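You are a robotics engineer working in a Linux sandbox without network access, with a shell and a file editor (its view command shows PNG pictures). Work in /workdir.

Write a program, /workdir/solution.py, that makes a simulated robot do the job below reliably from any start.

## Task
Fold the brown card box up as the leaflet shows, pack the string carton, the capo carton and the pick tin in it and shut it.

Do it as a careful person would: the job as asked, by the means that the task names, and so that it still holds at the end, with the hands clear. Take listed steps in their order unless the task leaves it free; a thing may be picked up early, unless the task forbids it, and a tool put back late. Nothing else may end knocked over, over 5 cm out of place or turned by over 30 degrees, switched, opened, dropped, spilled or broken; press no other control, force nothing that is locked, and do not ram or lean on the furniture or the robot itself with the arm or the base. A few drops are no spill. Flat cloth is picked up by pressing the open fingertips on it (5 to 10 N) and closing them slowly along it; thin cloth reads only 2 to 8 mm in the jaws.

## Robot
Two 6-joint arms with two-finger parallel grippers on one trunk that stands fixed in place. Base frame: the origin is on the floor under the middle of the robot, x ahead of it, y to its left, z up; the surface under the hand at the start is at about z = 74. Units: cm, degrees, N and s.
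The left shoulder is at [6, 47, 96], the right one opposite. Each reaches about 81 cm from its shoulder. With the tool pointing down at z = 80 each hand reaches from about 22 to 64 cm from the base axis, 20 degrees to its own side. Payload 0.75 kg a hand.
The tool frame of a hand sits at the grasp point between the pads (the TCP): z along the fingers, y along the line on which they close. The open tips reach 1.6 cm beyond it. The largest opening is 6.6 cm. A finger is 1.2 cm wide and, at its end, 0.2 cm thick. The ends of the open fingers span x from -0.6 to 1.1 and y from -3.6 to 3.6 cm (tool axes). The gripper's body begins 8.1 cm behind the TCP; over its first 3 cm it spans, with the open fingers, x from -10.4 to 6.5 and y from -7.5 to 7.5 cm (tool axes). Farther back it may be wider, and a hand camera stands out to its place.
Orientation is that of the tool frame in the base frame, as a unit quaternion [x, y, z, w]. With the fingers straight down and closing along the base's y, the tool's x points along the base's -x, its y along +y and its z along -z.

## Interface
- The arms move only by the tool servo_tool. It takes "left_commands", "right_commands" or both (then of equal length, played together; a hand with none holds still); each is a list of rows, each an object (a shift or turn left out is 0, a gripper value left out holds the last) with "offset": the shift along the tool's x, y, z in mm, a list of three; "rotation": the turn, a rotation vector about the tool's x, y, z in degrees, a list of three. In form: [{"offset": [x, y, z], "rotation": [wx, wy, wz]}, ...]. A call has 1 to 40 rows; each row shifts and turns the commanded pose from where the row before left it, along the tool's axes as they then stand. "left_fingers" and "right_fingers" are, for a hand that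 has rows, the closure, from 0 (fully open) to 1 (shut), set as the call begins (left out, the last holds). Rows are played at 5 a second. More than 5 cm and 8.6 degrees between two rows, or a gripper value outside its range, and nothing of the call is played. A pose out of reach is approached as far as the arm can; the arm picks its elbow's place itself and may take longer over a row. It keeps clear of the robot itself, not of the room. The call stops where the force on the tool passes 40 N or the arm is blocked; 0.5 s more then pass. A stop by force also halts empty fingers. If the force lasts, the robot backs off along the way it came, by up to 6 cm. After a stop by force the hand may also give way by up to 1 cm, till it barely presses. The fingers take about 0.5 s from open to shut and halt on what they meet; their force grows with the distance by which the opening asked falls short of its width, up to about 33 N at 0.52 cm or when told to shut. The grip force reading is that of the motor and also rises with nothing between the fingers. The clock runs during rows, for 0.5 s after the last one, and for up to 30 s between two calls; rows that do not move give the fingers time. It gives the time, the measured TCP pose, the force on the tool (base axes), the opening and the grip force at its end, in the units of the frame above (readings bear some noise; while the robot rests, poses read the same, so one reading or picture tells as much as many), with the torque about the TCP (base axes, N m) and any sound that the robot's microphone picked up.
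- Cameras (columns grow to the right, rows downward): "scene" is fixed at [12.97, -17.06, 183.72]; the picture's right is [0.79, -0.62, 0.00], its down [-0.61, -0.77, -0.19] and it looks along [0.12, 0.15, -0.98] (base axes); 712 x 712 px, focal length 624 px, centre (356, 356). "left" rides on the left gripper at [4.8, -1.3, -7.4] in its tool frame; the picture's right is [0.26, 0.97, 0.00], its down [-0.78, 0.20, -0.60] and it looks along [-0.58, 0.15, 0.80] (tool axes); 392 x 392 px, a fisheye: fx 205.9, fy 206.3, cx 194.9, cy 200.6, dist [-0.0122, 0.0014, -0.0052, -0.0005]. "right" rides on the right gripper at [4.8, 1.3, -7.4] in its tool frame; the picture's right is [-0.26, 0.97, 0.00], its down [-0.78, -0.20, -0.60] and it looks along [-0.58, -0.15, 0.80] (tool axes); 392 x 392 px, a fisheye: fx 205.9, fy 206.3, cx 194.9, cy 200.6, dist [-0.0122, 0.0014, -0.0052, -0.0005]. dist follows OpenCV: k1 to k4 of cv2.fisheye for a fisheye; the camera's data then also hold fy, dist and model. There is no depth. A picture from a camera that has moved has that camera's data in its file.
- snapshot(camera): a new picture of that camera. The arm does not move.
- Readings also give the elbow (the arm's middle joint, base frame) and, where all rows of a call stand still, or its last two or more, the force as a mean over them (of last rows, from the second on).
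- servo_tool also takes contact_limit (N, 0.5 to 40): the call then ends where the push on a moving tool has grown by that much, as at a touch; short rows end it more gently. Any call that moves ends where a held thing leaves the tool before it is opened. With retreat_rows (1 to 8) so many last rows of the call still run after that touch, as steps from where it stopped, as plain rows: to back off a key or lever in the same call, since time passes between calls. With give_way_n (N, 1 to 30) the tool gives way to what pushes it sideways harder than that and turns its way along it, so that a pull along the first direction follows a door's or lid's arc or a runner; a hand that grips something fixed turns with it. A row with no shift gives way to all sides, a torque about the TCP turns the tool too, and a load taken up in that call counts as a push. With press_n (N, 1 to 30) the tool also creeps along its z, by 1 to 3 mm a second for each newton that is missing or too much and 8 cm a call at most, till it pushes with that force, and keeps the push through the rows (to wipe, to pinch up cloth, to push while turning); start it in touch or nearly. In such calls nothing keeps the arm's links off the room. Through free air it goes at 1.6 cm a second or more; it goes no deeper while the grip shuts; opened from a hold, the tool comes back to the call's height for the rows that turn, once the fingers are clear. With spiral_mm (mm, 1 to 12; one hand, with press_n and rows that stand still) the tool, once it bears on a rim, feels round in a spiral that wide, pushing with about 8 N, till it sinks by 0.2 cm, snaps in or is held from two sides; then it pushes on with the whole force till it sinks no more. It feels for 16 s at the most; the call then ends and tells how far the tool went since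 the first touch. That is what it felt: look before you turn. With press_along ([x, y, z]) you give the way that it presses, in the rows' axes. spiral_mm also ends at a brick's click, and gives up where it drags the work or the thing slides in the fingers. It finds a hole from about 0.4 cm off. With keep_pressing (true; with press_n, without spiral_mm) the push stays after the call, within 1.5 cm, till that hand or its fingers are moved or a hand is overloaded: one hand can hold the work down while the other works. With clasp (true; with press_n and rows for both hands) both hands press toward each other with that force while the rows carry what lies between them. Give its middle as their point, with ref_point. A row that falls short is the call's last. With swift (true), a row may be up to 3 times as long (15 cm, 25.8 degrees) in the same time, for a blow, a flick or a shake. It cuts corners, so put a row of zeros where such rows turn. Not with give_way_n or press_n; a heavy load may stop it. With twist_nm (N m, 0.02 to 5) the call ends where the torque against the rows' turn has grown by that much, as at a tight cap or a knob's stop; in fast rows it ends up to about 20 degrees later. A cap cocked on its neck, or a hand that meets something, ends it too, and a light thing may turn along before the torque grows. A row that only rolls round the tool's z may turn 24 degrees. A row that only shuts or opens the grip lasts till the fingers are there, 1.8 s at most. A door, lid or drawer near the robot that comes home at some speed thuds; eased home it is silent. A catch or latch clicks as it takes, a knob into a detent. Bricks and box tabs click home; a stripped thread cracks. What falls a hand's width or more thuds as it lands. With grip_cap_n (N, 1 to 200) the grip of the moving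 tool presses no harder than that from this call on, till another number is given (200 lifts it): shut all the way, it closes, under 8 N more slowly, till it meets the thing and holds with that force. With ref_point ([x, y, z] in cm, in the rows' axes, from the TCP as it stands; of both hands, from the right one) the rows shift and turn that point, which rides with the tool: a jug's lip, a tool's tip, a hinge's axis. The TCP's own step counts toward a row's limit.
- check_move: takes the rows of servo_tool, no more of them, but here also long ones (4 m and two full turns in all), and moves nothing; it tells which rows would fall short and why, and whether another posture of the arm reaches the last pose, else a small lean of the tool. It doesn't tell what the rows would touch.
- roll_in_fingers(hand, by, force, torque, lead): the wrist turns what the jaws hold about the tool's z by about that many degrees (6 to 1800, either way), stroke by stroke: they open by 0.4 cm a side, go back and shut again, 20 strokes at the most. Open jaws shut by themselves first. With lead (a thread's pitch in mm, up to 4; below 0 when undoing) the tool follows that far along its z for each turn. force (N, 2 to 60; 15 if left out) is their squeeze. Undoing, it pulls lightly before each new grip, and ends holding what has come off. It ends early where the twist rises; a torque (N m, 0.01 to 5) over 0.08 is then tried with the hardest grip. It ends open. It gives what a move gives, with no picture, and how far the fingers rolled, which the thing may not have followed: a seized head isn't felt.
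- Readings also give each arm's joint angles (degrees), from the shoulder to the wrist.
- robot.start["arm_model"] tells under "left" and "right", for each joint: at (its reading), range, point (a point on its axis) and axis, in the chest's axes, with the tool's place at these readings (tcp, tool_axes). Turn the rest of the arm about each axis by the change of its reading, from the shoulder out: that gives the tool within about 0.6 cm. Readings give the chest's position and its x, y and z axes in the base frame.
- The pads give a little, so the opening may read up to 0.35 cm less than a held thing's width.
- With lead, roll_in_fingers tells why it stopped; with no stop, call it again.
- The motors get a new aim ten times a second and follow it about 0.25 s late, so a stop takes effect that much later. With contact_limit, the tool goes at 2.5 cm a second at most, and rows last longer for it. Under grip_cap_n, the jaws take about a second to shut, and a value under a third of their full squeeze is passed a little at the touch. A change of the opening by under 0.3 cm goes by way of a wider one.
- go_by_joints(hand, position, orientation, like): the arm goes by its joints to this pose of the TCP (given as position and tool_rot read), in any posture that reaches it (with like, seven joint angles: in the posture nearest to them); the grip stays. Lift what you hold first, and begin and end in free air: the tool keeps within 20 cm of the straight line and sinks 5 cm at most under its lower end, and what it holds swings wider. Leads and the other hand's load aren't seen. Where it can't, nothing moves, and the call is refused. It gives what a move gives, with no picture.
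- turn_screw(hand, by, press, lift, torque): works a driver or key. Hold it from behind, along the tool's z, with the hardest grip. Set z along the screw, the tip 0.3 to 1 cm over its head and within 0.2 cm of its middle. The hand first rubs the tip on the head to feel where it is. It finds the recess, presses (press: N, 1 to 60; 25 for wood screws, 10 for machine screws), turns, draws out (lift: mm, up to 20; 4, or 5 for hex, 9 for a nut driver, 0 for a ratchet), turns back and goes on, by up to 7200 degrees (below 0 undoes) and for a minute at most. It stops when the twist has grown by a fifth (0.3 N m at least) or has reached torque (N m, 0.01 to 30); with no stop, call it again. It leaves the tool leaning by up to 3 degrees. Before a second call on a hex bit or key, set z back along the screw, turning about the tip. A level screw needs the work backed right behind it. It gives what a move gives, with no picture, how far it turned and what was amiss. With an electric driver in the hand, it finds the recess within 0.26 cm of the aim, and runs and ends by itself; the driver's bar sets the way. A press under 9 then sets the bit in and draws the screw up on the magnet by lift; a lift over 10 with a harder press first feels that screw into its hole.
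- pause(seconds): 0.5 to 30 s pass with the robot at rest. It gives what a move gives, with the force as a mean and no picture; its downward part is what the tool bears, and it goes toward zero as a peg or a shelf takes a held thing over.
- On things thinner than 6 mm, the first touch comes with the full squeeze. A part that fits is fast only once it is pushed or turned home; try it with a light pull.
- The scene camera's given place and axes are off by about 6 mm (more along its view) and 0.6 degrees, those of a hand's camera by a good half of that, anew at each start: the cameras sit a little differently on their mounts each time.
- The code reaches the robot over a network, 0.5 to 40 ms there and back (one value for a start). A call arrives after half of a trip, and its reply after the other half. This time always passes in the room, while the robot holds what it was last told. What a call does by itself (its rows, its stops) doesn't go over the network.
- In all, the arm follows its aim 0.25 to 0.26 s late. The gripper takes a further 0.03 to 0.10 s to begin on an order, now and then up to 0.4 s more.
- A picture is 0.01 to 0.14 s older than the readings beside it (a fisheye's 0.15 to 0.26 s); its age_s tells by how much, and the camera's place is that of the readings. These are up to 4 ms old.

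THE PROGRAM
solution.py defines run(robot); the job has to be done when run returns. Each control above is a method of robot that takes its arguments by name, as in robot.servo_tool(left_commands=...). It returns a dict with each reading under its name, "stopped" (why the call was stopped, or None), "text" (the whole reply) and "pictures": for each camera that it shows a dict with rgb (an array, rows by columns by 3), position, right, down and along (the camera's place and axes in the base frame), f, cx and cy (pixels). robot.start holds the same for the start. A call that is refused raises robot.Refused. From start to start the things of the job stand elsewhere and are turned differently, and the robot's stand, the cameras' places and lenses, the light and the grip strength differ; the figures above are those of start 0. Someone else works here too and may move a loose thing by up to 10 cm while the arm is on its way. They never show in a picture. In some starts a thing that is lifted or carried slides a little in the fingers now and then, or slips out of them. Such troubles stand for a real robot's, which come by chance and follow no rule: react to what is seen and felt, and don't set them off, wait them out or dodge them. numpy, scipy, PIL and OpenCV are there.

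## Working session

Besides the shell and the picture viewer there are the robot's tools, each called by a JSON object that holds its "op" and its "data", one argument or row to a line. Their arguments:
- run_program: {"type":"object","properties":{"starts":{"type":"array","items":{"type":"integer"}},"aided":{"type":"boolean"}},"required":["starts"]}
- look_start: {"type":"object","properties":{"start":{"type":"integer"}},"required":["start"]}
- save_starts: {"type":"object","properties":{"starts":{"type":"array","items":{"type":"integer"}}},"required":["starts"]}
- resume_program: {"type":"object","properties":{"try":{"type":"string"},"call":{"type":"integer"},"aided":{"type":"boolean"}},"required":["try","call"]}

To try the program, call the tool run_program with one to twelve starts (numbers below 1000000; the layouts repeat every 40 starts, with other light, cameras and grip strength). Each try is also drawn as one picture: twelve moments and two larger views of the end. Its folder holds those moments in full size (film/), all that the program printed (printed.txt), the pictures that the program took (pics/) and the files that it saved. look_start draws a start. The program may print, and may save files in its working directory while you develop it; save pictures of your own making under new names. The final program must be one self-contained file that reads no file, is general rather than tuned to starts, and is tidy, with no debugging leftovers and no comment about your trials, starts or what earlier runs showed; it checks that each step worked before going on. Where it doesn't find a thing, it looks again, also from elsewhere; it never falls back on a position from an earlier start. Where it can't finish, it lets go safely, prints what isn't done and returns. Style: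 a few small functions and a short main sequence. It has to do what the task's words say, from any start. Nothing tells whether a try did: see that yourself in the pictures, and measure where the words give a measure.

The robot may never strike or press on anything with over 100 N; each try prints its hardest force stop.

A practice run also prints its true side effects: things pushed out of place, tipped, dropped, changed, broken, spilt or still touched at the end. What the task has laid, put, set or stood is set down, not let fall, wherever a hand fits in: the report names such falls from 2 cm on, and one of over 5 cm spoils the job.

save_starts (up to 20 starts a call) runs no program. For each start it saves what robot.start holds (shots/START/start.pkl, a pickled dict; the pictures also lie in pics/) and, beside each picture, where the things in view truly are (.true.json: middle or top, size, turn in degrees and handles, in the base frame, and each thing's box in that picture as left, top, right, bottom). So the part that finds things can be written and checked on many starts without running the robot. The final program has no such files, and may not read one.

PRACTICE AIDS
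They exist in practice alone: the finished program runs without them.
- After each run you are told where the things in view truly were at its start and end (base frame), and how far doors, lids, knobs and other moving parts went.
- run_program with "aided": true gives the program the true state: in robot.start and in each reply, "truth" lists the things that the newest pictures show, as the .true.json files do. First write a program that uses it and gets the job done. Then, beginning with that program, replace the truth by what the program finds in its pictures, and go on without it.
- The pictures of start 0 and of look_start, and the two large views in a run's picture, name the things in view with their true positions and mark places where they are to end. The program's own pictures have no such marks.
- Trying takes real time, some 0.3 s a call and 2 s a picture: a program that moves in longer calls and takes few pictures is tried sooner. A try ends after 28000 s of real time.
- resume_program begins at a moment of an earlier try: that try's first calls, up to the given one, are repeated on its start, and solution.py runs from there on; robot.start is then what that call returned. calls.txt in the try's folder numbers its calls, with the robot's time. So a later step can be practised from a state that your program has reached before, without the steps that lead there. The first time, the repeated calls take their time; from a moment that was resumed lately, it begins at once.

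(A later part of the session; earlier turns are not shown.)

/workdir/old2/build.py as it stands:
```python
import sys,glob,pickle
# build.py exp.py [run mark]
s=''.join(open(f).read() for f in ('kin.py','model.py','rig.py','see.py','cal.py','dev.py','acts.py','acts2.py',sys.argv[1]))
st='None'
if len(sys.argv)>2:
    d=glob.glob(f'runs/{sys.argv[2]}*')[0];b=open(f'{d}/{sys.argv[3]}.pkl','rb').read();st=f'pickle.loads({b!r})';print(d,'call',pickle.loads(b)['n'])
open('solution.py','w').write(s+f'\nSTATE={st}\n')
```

```bash
cd /workdir; tail -c +27900 src/c_job.py; echo ------; cat src/z_dev.py; cat build.py; cat B L
```

```text
      (75, 58, 6), (84, 65, 6))]}, pace=1, wait=4)
    job.move({rear: [job.at(0, 15, 9, 50), job.at(0, 24, 12, 50)]}, pace=2)
    job.rise(job.lead, by=0.7)
    job.move({job.lead: [job.at(0, -14, 9, -35, (0, -1))]})
    job.withdraw()
    box.angles.update(back=50, lid=28)
    look(job, job.lead, LID_STATES)
    expect(box.angles["back"] > 38, "the lid doesn't stay up")


def tuck_flap(job):
    """One hand brings the lid down with both fingertips while the other steers the flap in behind the front wall."""
    def over(y, z=7.0, force=0):
        return job.at(0, y, z, 42, finger=-2.8), -force * UP

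    def ahead(y, z, force=0):
        return job.at(0, y, z, -55), force * job.box.pose[:3, 1]
    lead, rear = job.lead, job.rear
    job.move({lead: [ahead(-14, 9), ahead(-11, 2.5)], rear: [over(24, 12), over(14)]}, jaws={lead: 0, rear: 5.6})
    confirm(job, lead)
    job.move({lead: [ahead(-9, 2.5)]}, pace=1)
    job.move({rear: [over(7), over(4.5, 7, 1.5)]}, pace=1)
    job.settle(rear)
    job.move({lead: [ahead(-14, 3.5), ahead(-14, 11)]}, wait=0.2)
    job.box.angles.update(back=90, lid=68)
    confirm(job, lead)
    for point in ((-9.7, 10.2), (-8.9, 9.3, 1), (-7.8, 8.65, 2), (-6.7, 8.45, 3)):
        job.move({lead: [ahead(*point)]}, pace=1)
    for z, point in ((6.6, (-6.4, 7.4, 3)), (6.15, (-6.7, 6.4, 3))):
        job.move({rear: [over(4.4, z, 2)], lead: [ahead(*point)]}, pace=0.7)
    job.move({lead: [ahead(-11, 8)]}, pace=1)
    job.move({lead: [ahead(-11, 11), job.at(0, -6, 11, -35)]})
    for z, force in ((7, 1), (6, 2), (5.45, 3), (5.45, 7)):
        job.move({lead: [(job.at(0, -6, z, -35), -force * UP)]}, pace=0.5)
    job.move({rear: [over(8, 9)]}, wait=6)


SHUT = {"back": 88, "lid": 92}


def shut_lid(job):
    """Shuts the lid with its wings and flap inside the walls."""
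    job.withdraw()
    look(job, job.lead, LID_STATES)
    tuck_flap(job)
    job.rise(job.lead, by=6)
    job.withdraw(wait=3)
    job.box.angles.update(SHUT)
    look(job, job.lead, [SHUT] + [{"back": back, "lid": lid} for back in range(46, 89, 6) for lid in range(44, 81, 6)])
    expect(job.box.angles["back"] + job.box.angles["lid"] > 174, "the lid doesn't stay shut")


# ---------------------------------------------------------------- the whole job

def back_off(job):
    """Opens the jaws and draws both hands out the way their fingers point."""
    for arm in job.arms:
        with suppress(Snag):
            job.release(arm, 2 * JAW if arm.width > 0.1 else 0)
        for _ in range(5):
            if apply(arm.pose, TIP)[2] < TABLE + 9:
                arm.stay()
                with suppress(Snag):
                    job.move({arm: [shifted(arm.aim, 2 * (UP - arm.aim[:3, 2]))]}, pace=1.5)
    for arm in job.arms:
        with suppress(Snag):
            job.travel({arm: arm.home})
        with suppress(job.robot.Refused):
            job.swing(arm, arm.home)


def attempt(job, step, *args):
    for _ in range(5):
        try:
            return step(job, *args)
        except (Snag, job.robot.Refused) as snag:
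            trouble = snag
            back_off(job)
    raise Unfinished(trouble)


def plan(job):
    return [(calibrate,), (make_room,),
            (fold_up, "far side"), (fold_up, "near side"), (fold_ears, "front"), (fold_ears, "back"), (close_front,),
            (fold_up, "far wing"), (fold_up, "near wing"), (fold_up, "flap"),
            *((pack, item) for item in job.goods), (raise_lid,), (shut_lid,)]


def run(robot):
    job = Job(robot)
    try:
        for step in plan(job):
            attempt(job, *step)
    except Unfinished as trouble:
        print(f"The box isn't packed and shut: {trouble}.")
------


# ================= development harness =================
import pickle, sys, time, traceback
np.set_printoptions(precision=2, suppress=True, linewidth=220)
def log(*a, f='log.txt'):
    with open(f, 'a') as h: print(*a, file=h)
def brief(*a): log(*a); log(*a, f='brief.txt')
NAMES = {'right side':'near side','left side':'far side','right front ear':'near front ear','left front ear':'far front ear','right back ear':'near back ear','left back ear':'far back ear','front wall':'front','wall top':'top','inner wall':'inner','back wall':'back','lid':'lid','lid flap':'flap','right lid wing':'near wing','left lid wing':'far wing'}
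def abbr(k): return ''.join(w[0] for w in k.split()) if ' ' in k else k
class Spy:
    def __init__(s, robot):
        s.robot, s.n, s.Refused, s.start, s.ang, s.things, s.last, s.box, s.t = robot, 0, robot.Refused, robot.start, {}, {}, {}, None, 0
        s.note(robot.start)
    def note(s, r):
        s.r = r; s.t = r.get('t', s.t)
        for t in r.get('truth', []):
            s.things[t['name']] = t
            if t['name'] == 'brown card box': s.box = (*t['centre'][:2], t['yaw'] % 360, t['tilt'])
        for t in r.get('truth', []):
            k = NAMES.get(t['name'][15:])
            if k and s.box:
                if not 90 < s.box[2] < 270: k = k.replace('near', 'X').replace('far', 'near').replace('X', 'far')
                s.ang[k] = t['now']
    def __getattr__(s, name):
        def call(**k):
            s.n += 1
            try: r = getattr(s.robot, name)(**k)
            except s.Refused as e: brief('  ! refused', s.n, name, str(e)[:200]); raise
            s.note(r)
            for l in r['text'].split('\n'):
                if any(w in l for w in ('stopped', 'reach', 'sound', 'hear', 'click', 'clear', 'left the')): brief('  !', s.n, l[:200])
            return r
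        return call
    def news(s):
        d = {abbr(k): round(v) for k, v in s.ang.items() if abs(v - s.last.get(k, 0)) > 1}
        s.last.update({k: v for k, v in s.ang.items() if abbr(k) in d})
        o = ' '.join(f'{k}={v}' for k, v in d.items())
        if s.box and s.box != s.last.get('box'): o += ' box(%.1f,%.1f,%.0f,%.0f)' % s.box; s.last['box'] = s.box
        for k in ('string carton', 'capo carton', 'pick tin'):
            t = s.things.get(k)
            if t and np.linalg.norm(np.array(t['centre']) - s.last.get(k, 0)) > 0.3:
                s.last[k] = np.array(t['centre']); o += f" {k[:4]}{s.last[k]}y{t['yaw']:.0f}" + (f"t{t['tilt']:.0f}" if t.get('tilt') else '')
        return o
def caller():
    fs = [f for f in traceback.extract_stack()[:-2] if f.name not in ('play', 'move', 'travel', 'grip', '<lambda>', 'logged_look', 'confirm')]
    return f'{fs[-1].name}:{fs[-1].lineno}'
_play = Rig.play
def play(job, rows, **o):
    try: _play(job, rows, **o)
    finally:
        S = job.robot; B = job.box.pose; out = f'{S.n} {caller()} '
        for a in rows:
            T = np.linalg.inv(B) @ a.pose
            tips = [apply(T, TIP + [0, e * a.width / 2, 0]) for e in ((1, -1) if a.width > 1 else (0,))]
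            out += f"{a.side[0].upper()}{''.join(map(str, tips))} e{B[:3,:3].T @ (a.pose - a.aim)[:3,3]} F{(B[:3,:3].T @ S.r[a.side + '_wrist_force']).round().astype(int)} w{a.width:.2f}/{a.squeeze:.0f} "
        log(out.replace('  ', ' ').replace('[ ', '[').replace(' ]', ']'), S.news())
Rig.play = play
_picture = Rig.picture
def picture(job, arm=None):
    p = _picture(job, arm)
    if not hasattr(p, 'n'): p.n = job.robot.n; p.name = arm.side if arm else 'scene'; POSES[p.n] = (p.name, p.pose, job.box.pose, dict(job.box.angles), dict(job.robot.ang)); pickle.dump(POSES, open('poses.pkl', 'wb'))
    return p
POSES = {}
Rig.picture = picture
_look, _locate_box, _locate = look, locate_box, Item.locate
def locate_box(box, pictures, hinges):
    box.count = _locate_box(box, pictures, hinges); return box.count
def logged_look(job, arm, states=({},)):
    before = job.box.pose; t0 = time.process_time()
    try: _look(job, arm, states)
    finally:
        S, B = job.robot, job.box.pose
        err = np.array([B[0,3]-S.box[0], B[1,3]-S.box[1], (heading(B[:,1])-90-S.box[2]+180)%360-180]) if S.box else ''
        (brief if states[0] else log)(f'{S.n} LOOK {caller()} n={job.box.count} moved{slide(before, B)} err{err}', *(f'{abbr(k)} {job.box.angles[k]:.1f}/{S.ang.get(k, -1):.1f}' for k in states[0]), f'cpu{time.process_time()-t0:.1f}', S.news())
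look = logged_look
def locate(item, picture, *e):
    ok = _locate(item, picture, *e); t = SPY[0].things.get(item.name)
    log(f'{picture.n} locate {item.name} {picture.name} {ok}', *((item.place, round(heading(item.pose[:,0])), 'err', item.place[:2] - t['centre'][:2] if t else '', round((heading(item.pose[:,0]) - t['yaw'] + 90) % 180 - 90) if t else '') if ok else ()))
    return ok
Item.locate = locate
_back_off = back_off
def back_off(job):
    e = sys.exc_info(); brief('  SNAG', job.robot.n, repr(e[1])[:150], [f'{f.name}:{f.lineno}' for f in traceback.extract_tb(e[2])[1:4]])
    job.snags += 1
    if job.snags > MAX_SNAGS: raise Unfinished('dev: too many snags')
    _back_off(job)
SPY = []
def run(robot):
    if STATE: robot.start['pictures'] = {k: dict(position=[0,0,0], right=[1,0,0], down=[0,1,0], along=[0,0,1]) for k in (*SIGN, 'scene')}
    S = Spy(robot); SPY.append(S); job = Job(S); job.snags = 0; first = 0
    if STATE:
        for a, d in zip(job.arms, STATE['arms']): a.__dict__.update(d); a.read(robot.start)
        job.box.pose, job.box.angles, job.scene_pose, first, S.n, S.box = STATE['pose'], STATE['angles'], STATE['scene'], STATE['next'], STATE['n'], S.box or STATE['box']
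        S.ang = {**STATE['ang'], **S.ang}
        for it, p in zip(job.goods, STATE['goods']): it.pose = p
        job.lead, job.rear = job.arms if STATE['lead'] == 'left' else job.arms[::-1]
        if FIRST is not None: first = FIRST; job.box.angles.update({k: v for k, v in S.ang.items() if abs(v - job.box.angles[k]) > 8})
    t0 = time.time()
    try:
        for i, step in list(enumerate(plan(job)))[first:LAST + 1]:
            log(f'--- {i}', step[0].__name__, *[getattr(a, 'name', a) for a in step[1:]])
            attempt(job, *step)
            pickle.dump(dict(arms=[a.__dict__ for a in job.arms], pose=job.box.pose, angles=job.box.angles, scene=job.scene_pose, next=i + 1, n=S.n, ang=S.ang, box=S.box, goods=[it.pose for it in job.goods], lead=job.lead.side), open(f'mark{i}.pkl', 'wb'))
            brief(f'DONE {i}', step[0].__name__, *[getattr(a, 'name', a) for a in step[1:]], f'call {S.n} t{S.t:.0f} real{time.time()-t0:.0f}')
            if i == 0: brief(*(f'{a.offset} {a.shift}' for a in job.arms))
    except Unfinished as e:
        brief('UNFINISHED', e)
    S.snapshot(camera='scene')
    brief('END', ' '.join(f'{abbr(k)}={v:.0f}' for k, v in S.ang.items() if abs(v) > 0.5))
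# build.py final | build.py dev [last=N] [snags=N] [from=RUN:MARK] [x=extra.py]
import sys,glob,pickle
o=dict(a.split('=') for a in sys.argv[2:])
s=''.join(open('src/'+f).read() for f in ('a_kin.py','b_see.py','c_job.py'))
if sys.argv[1]=='dev':
    s+=open('src/z_dev.py').read();st='None'
    if 'from' in o:
        r,m=o['from'].split(':');d=glob.glob(f'runs/{r}*')[0];b=open(f'{d}/mark{m}.pkl','rb').read();st=f'pickle.loads({b!r})';print(d,'call',pickle.loads(b)['n'])
    s+=f"\nSTATE={st}\nLAST={o.get('last',99)}\nFIRST={o.get('first')}\nMAX_SNAGS={o.get('snags',6)}\n"
    if 'x' in o: s+=open(o['x']).read()
open('solution.py','w').write(s);compile(s,'solution.py','exec')
#!/bin/bash
for d in $(ls -d runs/0* runs/1* 2>/dev/null | tail -${1:-1}); do echo "== $d"; grep -v "^[0-9]* LOOK \(close\|raise\|gauge\)\|^\[\|held thing left" $d/brief.txt | sed 's/approached as far as the arm can: row [0-9]* //; s/ real[0-9]*//; s/moved.*err/err/; s/cpu.*//' | awk '/^DONE/{printf "%s@%s/%s ", $2, $(NF-1), $NF; d=1; next} {if(d)print ""; d=0; print}' | cut -c1-260; done
#!/bin/bash
# L [run] [step]: the log of one step
d=$(ls -d runs/${1}* | tail -1)
if [ -n "$2" ]; then awk -v s="$2" '/^--- /{on=($2==s)} on' $d/log.txt; else cat $d/log.txt; fi | cut -c1-230
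```

```bash
cd /workdir; ls runs | tail -12; ./L 069_start4 13; ./L 069_start4 14 | head -30; echo; ./L 067_start25 13; ./L 067_start25 14
```

```text
064_start1
064_start32
065_start14
065_start32
066_start14
067_start24
067_start25
068_start24
069_start15
069_start18
069_start24
069_start4
--- 13 raise_lid
602 withdraw:613 L[4.72 -29.95 23.97][5.36 -23.98 23.98] e[-0.18 0.13 0.12] F[-4 5 1] w6.00/0  
604 LOOK raise_lid:1218 n=461 moved[ 0.03 -0.01 -0.07] err[-0.22 -0.38  0.19] back 0.1/0.0 lid -0.1/0.0 cpu3.7 
605 hold:939 L[0.32 -8.19 6.83] e[0.32 0.25 0.33] F[-2 1 3] w0.00/16  
606 settle:318 L[0.06 -8.61 6.23] e[0.06 -0.15 -0.27] F[2 -2 2] w0.00/16  
607 settle:318 L[-0.01 -8.43 6.7] e[-0.01 0.02 0.2] F[-1 1 -3] w0.00/16  
608 press:321 L[0.01 -8.31 5.71] e[0.01 0.12 0.21] F[1 0 8] w0.00/16   box(38.5,0.9,186,0)
609 press:324 L[0.01 -8.29 5.69] e[-0.  0.01 -0.02] F[2 -1 10] w0.00/16  
611 LOOK raise_lid:1220 n=549 moved[ 0.04 -0.05 -0.08] err[-0.28 -0.33  0.11] cpu1.0 
612 lift_by_wing:1201 R[11.28 23.85 6.2][7.27 23.84 6.24] e[0.08 -0.15 0.02] F[-2 0 4] w4.01/0  
613 settle:318 R[11.36 24.06 6.15][7.35 24.03 6.15] e[0.15 0.04 -0.05] F[5 0 0] w4.01/0  
614 settle:318 R[11.06 24.05 6.26][7.05 24.08 6.25] e[-0.14 0.07 0.05] F[3 0 3] w4.01/0  
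615 settle:318 R[11.2 24.16 6.16][7.19 24.14 6.16] e[-0.01 0.14 -0.04] F[0 0 -1] w4.01/0  
616 lift_by_wing:1203 R[11.38 24.08 2.37][7.37 24.05 2.37] e[0.17 0.07 0.17] F[3 0 4] w4.01/0  
617 lift_by_wing:1204 R[9.27 24.04 2.27] e[0.06 0.04 0.07] F[4 2 2] w0.21/13  nw=89 box(38.4,0.9,186,0)
618 lift_by_wing:1206 R[9.02 12.9 15.08] e[-0.18 0.23 0.29] F[5 9 0] w0.21/13  lid=12 nw=91 back=57 box(38.5,0.9,186,0)
619 lift_by_wing:1207 R[9.12 21.72 8.68] e[-0.06 0.04 0.36] F[-5 -5 -2] w0.21/13  lid=2 nw=89 back=23
620 lift_by_wing:1208 R[10.4 21.81 8.58][7.86 21.81 8.61] e[-0.04 0.14 0.28] F[-5 -4 -2] w2.54/0  lid=-1 back=20
621 lift_by_wing:1209 R[0.14 35.24 18.52][0.15 37.45 17.28] e[0.14 0.32 -0.09] F[8 0 -1] w2.54/0  
623 LOOK raise_lid:1223 n=492 moved[ 0.01  0.   -0.25] err[-0.27 -0.32 -0.14] back 22.5/20.4 lid -4.1/-0.7 cpu7.1 
624 raise_lid:1225 R[0.18 34.31 1.05] e[0.17 0.3 -0.14] F[5 -1 5] w0.00/16  
626 raise_lid:1226 R[-0.75 4.99 9.37] e[-0.74 0.78 0.74] F[8 12 9] w0.00/16  lid=40 back=91 nbe=94 fbe=93 box(38.8,1.1,188,0) stri[34.7 -2.3 75.1]y-83 capo[42.6 -1.8 75.1]y86 pick[40.5  5.4 75.1]y40
627 raise_lid:1228 R[0.28 24.41 12.07] e[0.27 0.4 0.07] F[-7 -1 -3] w0.00/16  lid=18 nbe=91
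628 rise:329 L[-0.09 -8.43 6.48] e[-0.02 0.01 0.05] F[-2 4 -4] w0.00/16  
629 raise_lid:1230 L[-0.33 -13.81  9.02] e[-0.32 0.17 0.02] F[-5 5 -2] w0.00/16  back=42
630 withdraw:613 L[5.35 -26.88 24.07] e[-0.15 0.24 0.21] F[0 -1 -4] w0.00/16 R[10.85 26.98 24.05] e[-0.15 0.38 0.19] F[-1 0 -4] w0.00/15  fbe=90
632 LOOK raise_lid:1233 n=538 moved[0.23 0.19 1.18] err[-0.33 -0.34 -0.97] back 42.6/42.0 lid 18.3/18.2 cpu5.4 
DONE 13 raise_lid call 632 t1276 real1256
--- 14 shut_lid
632 LOOK shut_lid:1270 n=536 moved[0.   0.   0.02] err[-0.33 -0.33 -0.95] back 42.3/42.0 lid 18.7/18.2 cpu3.8 
633 tuck_flap:1245 L[-0.45 -11.25  2.29] e[-0.43 -0.25 -0.21] F[7 -9 8] w0.00/16 R[-0.79 14.75 7.27][-0.78 18.83 3.57] e[-0.77 0.72 0.3] F[7 6 6] w5.51/0  lid=53 flap=67 back=15 top=79 inner=100 box(38.9,3.2,188,0) stri[34.8  0.  
635 LOOK tuck_flap:1246 n=430 moved[0.1  2.4  0.76] err[-0.34 -0.03 -0.18] cpu3.2 
  SNAG 635 Snag('the box has moved') ['shut_lid:1271', 'tuck_flap:1246', 'confirm:660']
636 release:294 L[-0.3 -8.87 2.03] e[-0.12 0.01 -0.26] F[4 -7 6] w0.00/16  
637 release:295 L[-0.32 -8.85 2.03] e[-0.14 0.02 -0.26] F[4 -7 6] w0.00/16  
638 back_off:1290 L[-0.61 -10.32  4.93] e[-0.29 0.17 -0.24] F[-4 4 -6] w0.00/15  lid=45 back=19 box(38.8,4.5,188,0) stri[34.7  1.3 75.1]y-83 capo[42.6  1.8 75.1]y85 pick[40.6  8.7 75.1]y40
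639 back_off:1290 L[-0.83 -11.84  8.] e[-0.23 0.11 -0.07] F[-5 4 -6] w0.00/16  
640 back_off:1290 L[-0.99 -13.46 10.94] e[-0.18 0.03 -0.2] F[-4 3 -5] w0.00/16   box(38.8,4.6,188,0)
641 release:294 R[-0.27 16.83 7.25][-0.24 20.96 3.54] e[-0.16 0.07 0.04] F[7 3 2] w5.55/0  lid=38 back=24 box(38.7,5.0,188,0) stri[34.7  1.8 75.1]y-82 capo[42.5  2.3 75.1]y86 pick[40.5  9.2 75.1]y40
642 release:295 R[-0.31 16.43 7.63][-0.28 21.34 3.24] e[-0.21 0.05 0.09] F[7 3 4] w6.59/0   box(38.7,5.1,188,0)
643 back_off:1290 R[-0.17 17.94 11.13][-0.18 22.88 6.78] e[0.08 0.18 0.03] F[-7 -2 -4] w6.59/0  lid=30 flap=65 back=31
644 back_off:1293 L[5.4 -24.59 23.67] e[0.16 0.18 -0.19] F[1 -1 -5] w0.00/16  
646 back_off:1293 R[11.93 25.8 23.93][12.88 32.32 23.97] e[-0.16 0.33 0.1] F[-1 1 -4] w6.59/0  lid=26 back=30
649 LOOK shut_lid:1270 n=538 moved[-0.09  1.58 -0.13] err[-0.23 -0.36 -0.32] back 26.8/29.7 lid 30.5/26.4 cpu9.7 
650 tuck_flap:1245 L[-0.24 -11.36  2.54] e[-0.22 -0.37 0.04] F[4 -10  9] w0.00/16 R[-0.25 14.22 7.15][-0.26 18.37 3.39] e[-0.23 0.22 0.15] F[7 7 7] w5.60/0  lid=58 flap=68 back=12 top=78 inner=101 box(38.7,7.3,188,0) stri[34.7  3.
652 LOOK tuck_flap:1246 n=409 moved[-0.14  2.6   0.37] err[-0.37  0.05  0.05] cpu4.4 
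  SNAG 652 Snag('the box has moved') ['shut_lid:1271', 'tuck_flap:1246', 'confirm:660']
653 release:294 L[-0.16 -8.75 2.42] e[-0.08 0.02 -0.11] F[4 -4 3] w0.00/15  flap=67
654 release:295 L[-0.16 -8.75 2.42] e[-0.08 0.02 -0.11] F[3 -4 4] w0.00/16  
655 back_off:1290 L[-0.21 -10.3  5.46] e[-0.06 0.09 -0.12] F[-4 4 -5] w0.00/16  
656 back_off:1290 L[-0.35 -11.96  8.5] e[-0.13 -0.03 -0.1] F[-4 3 -5] w0.00/16  
657 back_off:1290 L[-0.54 -13.51 11.59] e[-0.18 0.08 -0.08] F[-4 2 -6] w0.00/16  
658 release:294 R[-0.28 16.6  7.09][-0.23 20.74 3.31] e[-0.2 -0.1 -0.07] F[4 3 3] w5.61/0  lid=42 back=21 box(38.6,9.3,188,0) stri[34.6  5.9 75.1]y-82 capo[42.5  6.5 75.1]y86 pick[40.3 13.7 75.1]y42
659 release:295 R[-0.29 16.25 7.38][-0.27 21.15 2.95] e[-0.22 -0.07 -0.1] F[5 3 3] w6.61/0   box(38.6,9.4,188,0)
660 back_off:1290 R[-0.28 17.64 10.72][-0.3 22.56 6.31] e[-0.07 0.05 -0.12] F[-7 -3 -5] w6.61/0  lid=33 flap=65 back=28
661 back_off:1290 R[-0.19 19.06 14.12][-0.25 24.  9.72] e[-0.  0.09 -0.08] F[-6 -3 -4] w6.61/0  lid=31
662 back_off:1293 L[5.45 -20.47 23.96] e[-0.04 0.16 0.1] F[4 -4 -3] w0.00/16  back=29
664 back_off:1293 R[12.57 29.61 23.93][13.46 36.16 23.97] e[-0.05 0.03 0.09] F[-3 -1 -2] w6.61/0  lid=30

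--- 13 raise_lid
580 withdraw:608 L[10.34 29.8 24.][9.83 23.84 24.] e[-0.17 -0.07 0.14] F[-6 -4 1] w5.98/0  
582 LOOK raise_lid:1206 n=377 moved[-0.03 -0.26 -0.03] err[ 0.34 -0.63 -1.03] back -0.1/0.0 lid -0.0/-0.0 cpu6.3 
583 hold:934 R[0.07 -8.62 6.43] e[0.07 -0.17 -0.07] F[0 -1 3] w0.00/1  
584 press:316 R[0.19 -8.78 5.22] e[0.18 -0.31 -0.27] F[3 -4 5] w0.00/1  
585 press:319 R[0.17 -8.89 5.17] e[-0.02 -0.11 -0.05] F[-1 1 11] w0.00/1  
587 LOOK raise_lid:1208 n=501 moved[0.04 0.17 0.11] err[ 0.38 -0.46 -0.92] cpu1.4 
588 lift_by_wing:1189 L[7.12 23.73 6.33][11.08 23.78 6.33] e[-0.1 -0.23 0.13] F[-2 -1 3] w3.96/0  
589 settle:313 L[7.05 23.96 6.15][11.01 23.93 6.15] e[-0.17 -0.04 -0.06] F[-6 -3 -4] w3.96/0  
590 settle:313 L[7.2 24.06 6.27][11.16 24.04 6.26] e[-0.01 0.05 0.07] F[-6 -2 -4] w3.96/0  
591 lift_by_wing:1191 L[7.37 24.08 2.2][11.33 24.1  2.21] e[0.14 0.08 0.] F[0 0 3] w3.96/0  
592 lift_by_wing:1192 L[9.28 24.07 2.14] e[0.08 0.07 -0.06] F[0 0 1] w0.18/18  nw=90 box(37.5,-0.2,356,0)
593 lift_by_wing:1194 L[9.25 12.8 14.85] e[0.05 0.13 0.06] F[5 10 1] w0.23/17  back=60 lid=10
594 lift_by_wing:1195 L[9.19 21.75 8.47] e[0.  0.07 0.15] F[-4 -3 -1] w0.21/17  back=23 lid=3
595 lift_by_wing:1196 L[7.82 21.7  8.47][10.31 21.69 8.43] e[-0.11 0.03 0.13] F[-6 -3 -2] w2.49/0  back=21 lid=-1
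596 lift_by_wing:1197 L[0.14 37.33 17.34][0.13 35.16 18.55] e[0.14 0.22 -0.04] F[6 -1 -2] w2.49/0  
598 LOOK raise_lid:1211 n=494 moved[-0.    0.06  0.27] err[ 0.38 -0.5  -0.65] back 21.2/21.4 lid -0.0/-0.7 cpu8.3 
599 raise_lid:1213 L[0.08 34.18 0.91] e[0.07 0.17 -0.28] F[4 -1 3] w0.03/0  
601 raise_lid:1214 L[-0.39 4.68 8.75] e[-0.37 0.47 0.12] F[5 6 4] w0.04/0  back=90 lid=50 fbe=90 box(37.5,-0.3,356,0)
602 raise_lid:1216 L[0.1 24.24 11.91] e[0.1  0.23 -0.09] F[-7 -1 -3] w0.03/0  back=44 lid=25
603 rise:324 R[0.32 -9.28 5.77] e[0.06 -0.07 -0.02] F[-3 3 -5] w0.00/0  
604 raise_lid:1218 R[-0.25 -14.01  9.] e[-0.25 -0.  0.] F[-4 6 -3] w0.00/1  
605 withdraw:608 L[9.92 27.22 24.1] e[-0.16 0.25 0.25] F[0 1 -4] w0.03/0 R[5.49 -26.87 23.98] e[-0.23 -0.02 0.12] F[-1 -1 -3] w0.00/0  fbe=88
607 LOOK raise_lid:1221 n=319 moved[-0.04 -0.27 -0.57] err[ 0.34 -0.67 -1.23] back 40.8/43.5 lid 27.6/24.6 cpu6.5 
DONE 13 raise_lid call 607 t1338 real1233
--- 14 shut_lid
607 LOOK shut_lid:1258 n=455 moved[ 0.    0.01 -0.01] err[ 0.34 -0.66 -1.23] back 40.9/43.5 lid 27.5/24.6 cpu6.7 
608 tuck_flap:1233 R[0.13 -11.1  2.42] e[0.13 -0.09 -0.07] F[3 -2 4] w0.00/0 L[0.01 18.25 3.38][0.02 14.11 7.08] e[0.01 0.09 0.11] F[6 3 2] w5.55/0  back=47 lid=26
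610 LOOK tuck_flap:1234 n=450 moved[-0.01 -0.04  0.07] err[ 0.33 -0.7  -1.16] cpu3.2 
611 tuck_flap:1235 R[-0.  -9.14 2.47] e[-0.01 -0.13 -0.02] F[4 -4 3] w0.00/1  
612 tuck_flap:1236 L[-0.75 9.65 3.28][-0.83 5.55 6.94] e[-0.77 1.02 -0.01] F[5 8 4] w5.50/0  back=90 nbe=91 lid=63 fbe=91 box(37.8,-0.8,355,0) stri[34.1 -2.4 75.1]y85 capo[41.2 -3.5 75.1]y-95 pick[40.6  4.  75.1]y27
613 settle:313 L[-0.05 8.61 3.28][-0.08 4.5  7.] e[-0.06 -0.02 0.01] F[5 6 4] w5.55/0  lid=69 box(37.7,-0.8,356,0)
614 tuck_flap:1238 R[-0.19 -14.22 10.97] e[-0.19 -0.21 -0.02] F[-3 2 -4] w0.00/1   box(37.5,-1.1,356,0) stri[33.9 -2.7 75.1]y86 capo[40.9 -3.7 75.1]y-94 pick[40.2  3.8 75.1]y28
616 LOOK tuck_flap:1240 n=404 moved[ 0.   -0.9  -0.01] err[ 0.33 -0.81 -1.17] cpu3.6 
617 tuck_flap:1242 R[0.03 -9.79 10.21] e[0.02 -0.08 0.03] F[4 -4 2] w0.00/1  
618 tuck_flap:1242 R[0.07 -8.86 9.36] e[0.07 0.05 0.07] F[3 -3 4] w0.00/1  
619 tuck_flap:1242 R[0.02 -7.86 8.63] e[0.03 -0.06 -0.02] F[3 -6 4] w0.00/1  flap=84
620 tuck_flap:1242 R[0.04 -6.85 8.36] e[0.05 -0.14 -0.08] F[5 -7 3] w0.00/1  flap=106
621 tuck_flap:1244 L[-0.05 8.69 2.94][-0.04 4.52 6.72] e[-0.05 0.13 0.1] F[8 11 8] w5.63/3 R[-0.12 -6.74 7.19] e[-0.11 -0.34 -0.2] F[3 -8 3] w0.00/0  lid=72 flap=119 box(37.7,-1.5,356,0) stri[34.  -3.1 75.1]y86 capo[41.  -4.2 75.1
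622 tuck_flap:1244 L[-0.12 8.59 2.68][-0.12 4.4  6.5] e[-0.12 0.02 0.31] F[7 10 10] w5.67/4 R[-0.05 -6.88 6.29] e[-0.04 -0.17 -0.1] F[-1 -1 3] w0.00/1  lid=76 box(37.7,-1.6,355,0)
623 tuck_flap:1245 R[0.  -11.12  7.98] e[-0.01 -0.1 -0.01] F[-4 4 -5] w0.00/1  flap=97 box(37.7,-1.9,356,0) stri[34.  -3.6 75.1]y86 capo[41.1 -4.6 75.1]y-94 pick[40.5  3.  75.1]y28
624 tuck_flap:1246 R[0.16 -5.9 11.06] e[0.15 0.09 0.05] F[5 -5 0] w0.00/1   box(37.7,-2.0,356,0)
625 tuck_flap:1248 R[0.11 -5.95 7.06] e[0.11 0.05 0.06] F[0 1 4] w0.00/0  lid=83 flap=95 box(37.7,-2.1,356,0)
626 tuck_flap:1248 R[0.21 -6.11 5.85] e[0.21 -0.1 -0.14] F[0 -1 4] w0.00/0  lid=88 flap=92 box(37.6,-2.2,356,0) capo[41.  -4.9 75.1]y-94 pick[40.4  2.7 75.1]y28
627 tuck_flap:1248 R[0.21 -6.09 5.18] e[0.2 -0.08 -0.26] F[-1 -1 4] w0.00/1  lid=91 flap=89
628 tuck_flap:1248 R[0.29 -6.19 4.88] e[0.29 -0.18 -0.56] F[1 1 6] w0.00/1  
629 tuck_flap:1249 L[0.63 11.62 5.35][0.7 7.51 9.08] e[0.64 -0.52 0.08] F[-5 -3 -2] w5.55/0  
630 rise:324 R[0.24 -6.16 10.91] e[-0.06 0.05 0.04] F[1 0 -6] w0.00/1  back=88 nbe=90 lid=93 fbe=90 flap=86
631 withdraw:608 L[10.79 30.46 24.07][10.29 24.93 24.08] e[0.16 -0.39 0.22] F[-2 0 -2] w5.55/0 R[5.34 -25.71 24.07] e[-0.19 -0.02 0.21] F[0 2 -3] w0.00/1  
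633 LOOK shut_lid:1263 n=531 moved[ 0.11 -0.83 -0.1 ] err[ 0.34 -0.54 -1.27] back 86.9/87.7 lid 94.3/93.4 cpu6.4 
DONE 14 shut_lid call 633 t1397 real1302
END top=79 inner=100 front=90 back=88 ffe=90 nfe=90 nbe=90 lid=93 fbe=90 ns=90 fs=89 nw=91 flap=86 fw=97
```

```bash
cd /workdir; cat t18.py; cat ov.py; cat t15.py
```

```text
import sys
exec(open('ov.py').read().split("if __name__")[0])
run=sys.argv[1];R=load_run(run)
sc=[n for n in sorted(R) if R[n][1]=='scene']
given=camera_pose(json.load(open(R[sc[0]][0][:-4]+'.json')))
for n in sc[:4]:
    D=np.linalg.inv(given)@R[n][2];print(n,rotvec(D[:3,:3]),D[:3,3],R[n][3][:2,3])
p,box,_=get(R,sc[2]);im=draw(p,[box],712);print(len(box.silhouette(p.eye)[0]),len(fit_camera(box,p)[0]))
n=[k for k in sc if k>int(sys.argv[2])][0];p,box,_=get(R,n);print(n)
cv2.imwrite('v/a.png',np.hstack([im[200:600,100:600],draw(p,[box],712)[200:600,100:600]]))
# ov.py run call... : overlay of the model at the time of the picture
import sys,glob,json,pickle
for f in ('src/a_kin.py','src/b_see.py','src/c_job.py'): exec(open(f).read())
np.set_printoptions(precision=2,suppress=True,linewidth=200)
def load_run(run):
    d=sorted(glob.glob(f'runs/{run}*'))[-1];P=pickle.load(open(d+'/poses.pkl','rb'))
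    fs=[f for f in sorted(glob.glob(d+'/pics/*.png'),key=lambda f:int(f.split('/')[-1].split('_')[0])) if '/000_' not in f]
    out={}
    for (n,(name,pose,B,ang,true)),f in zip(sorted(P.items()),fs):
        assert name in f,(n,name,f)
        out[n]=(f,name,pose,B,ang,true)
    return out
def get(R,n):
    f,name,pose,B,ang,true=R[n];cam=json.load(open(f[:-4]+'.json'));cam['rgb']=cv2.imread(f)[...,::-1]
    box=Thing(blank_panels(),CARD,brown);box.pose,box.angles=B,dict(ang)
    return Picture(cam,pose),box,true
def draw(p,things,size=560):
    k=size/p.rgb.shape[0];im=cv2.resize(np.ascontiguousarray(p.cam['rgb'][...,::-1]),(size,size),interpolation=cv2.INTER_CUBIC)
    for t in things:
        for u in p.pixels(t.silhouette(p.eye)[2]): cv2.circle(im,tuple(np.round((u+0.5)*k-0.5).astype(int)),1,(0,255,0),-1)
    return im
def sheet(ims,c=3):
    c=min(c,len(ims))
    while len(ims)%c: ims.append(np.zeros_like(ims[0]))
    cv2.imwrite('v/a.png',np.vstack([np.hstack(ims[i:i+c]) for i in range(0,len(ims),c)]))
if __name__=='__main__':
    R=load_run(sys.argv[1]);ims=[]
    for n in map(int,sys.argv[2:]):
        n=min(R,key=lambda k:abs(k-n));p,box,true=get(R,n);im=draw(p,[box]);cv2.putText(im,f'{n} {R[n][1]}',(4,16),0,0.55,(0,255,255),2);ims.append(im)
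    sheet(ims)
import sys
exec(open('ov.py').read().split("if __name__")[0])
import re
for run in sys.argv[1:]:
    R=load_run(run);d=sorted(glob.glob(f'runs/{run}*'))[-1]
    for l in open(d+'/log.txt'):
        m=re.match(r'(\d+) locate (\w+ \w+) (\w+) (\w+)',l)
        if m:
            p,box,_=get(R,int(m[1]));it=[i for i in goods() if i.name==m[2]][0];ok=it.locate(p)
            print(m[1],m[2][:4],m[3],m[4],'->',ok,(f'{it.place[:2]} {fit_thing(it,[p])/len(it.rim):.2f}' if ok else ''),l.strip()[m.end():m.end()+22])
```

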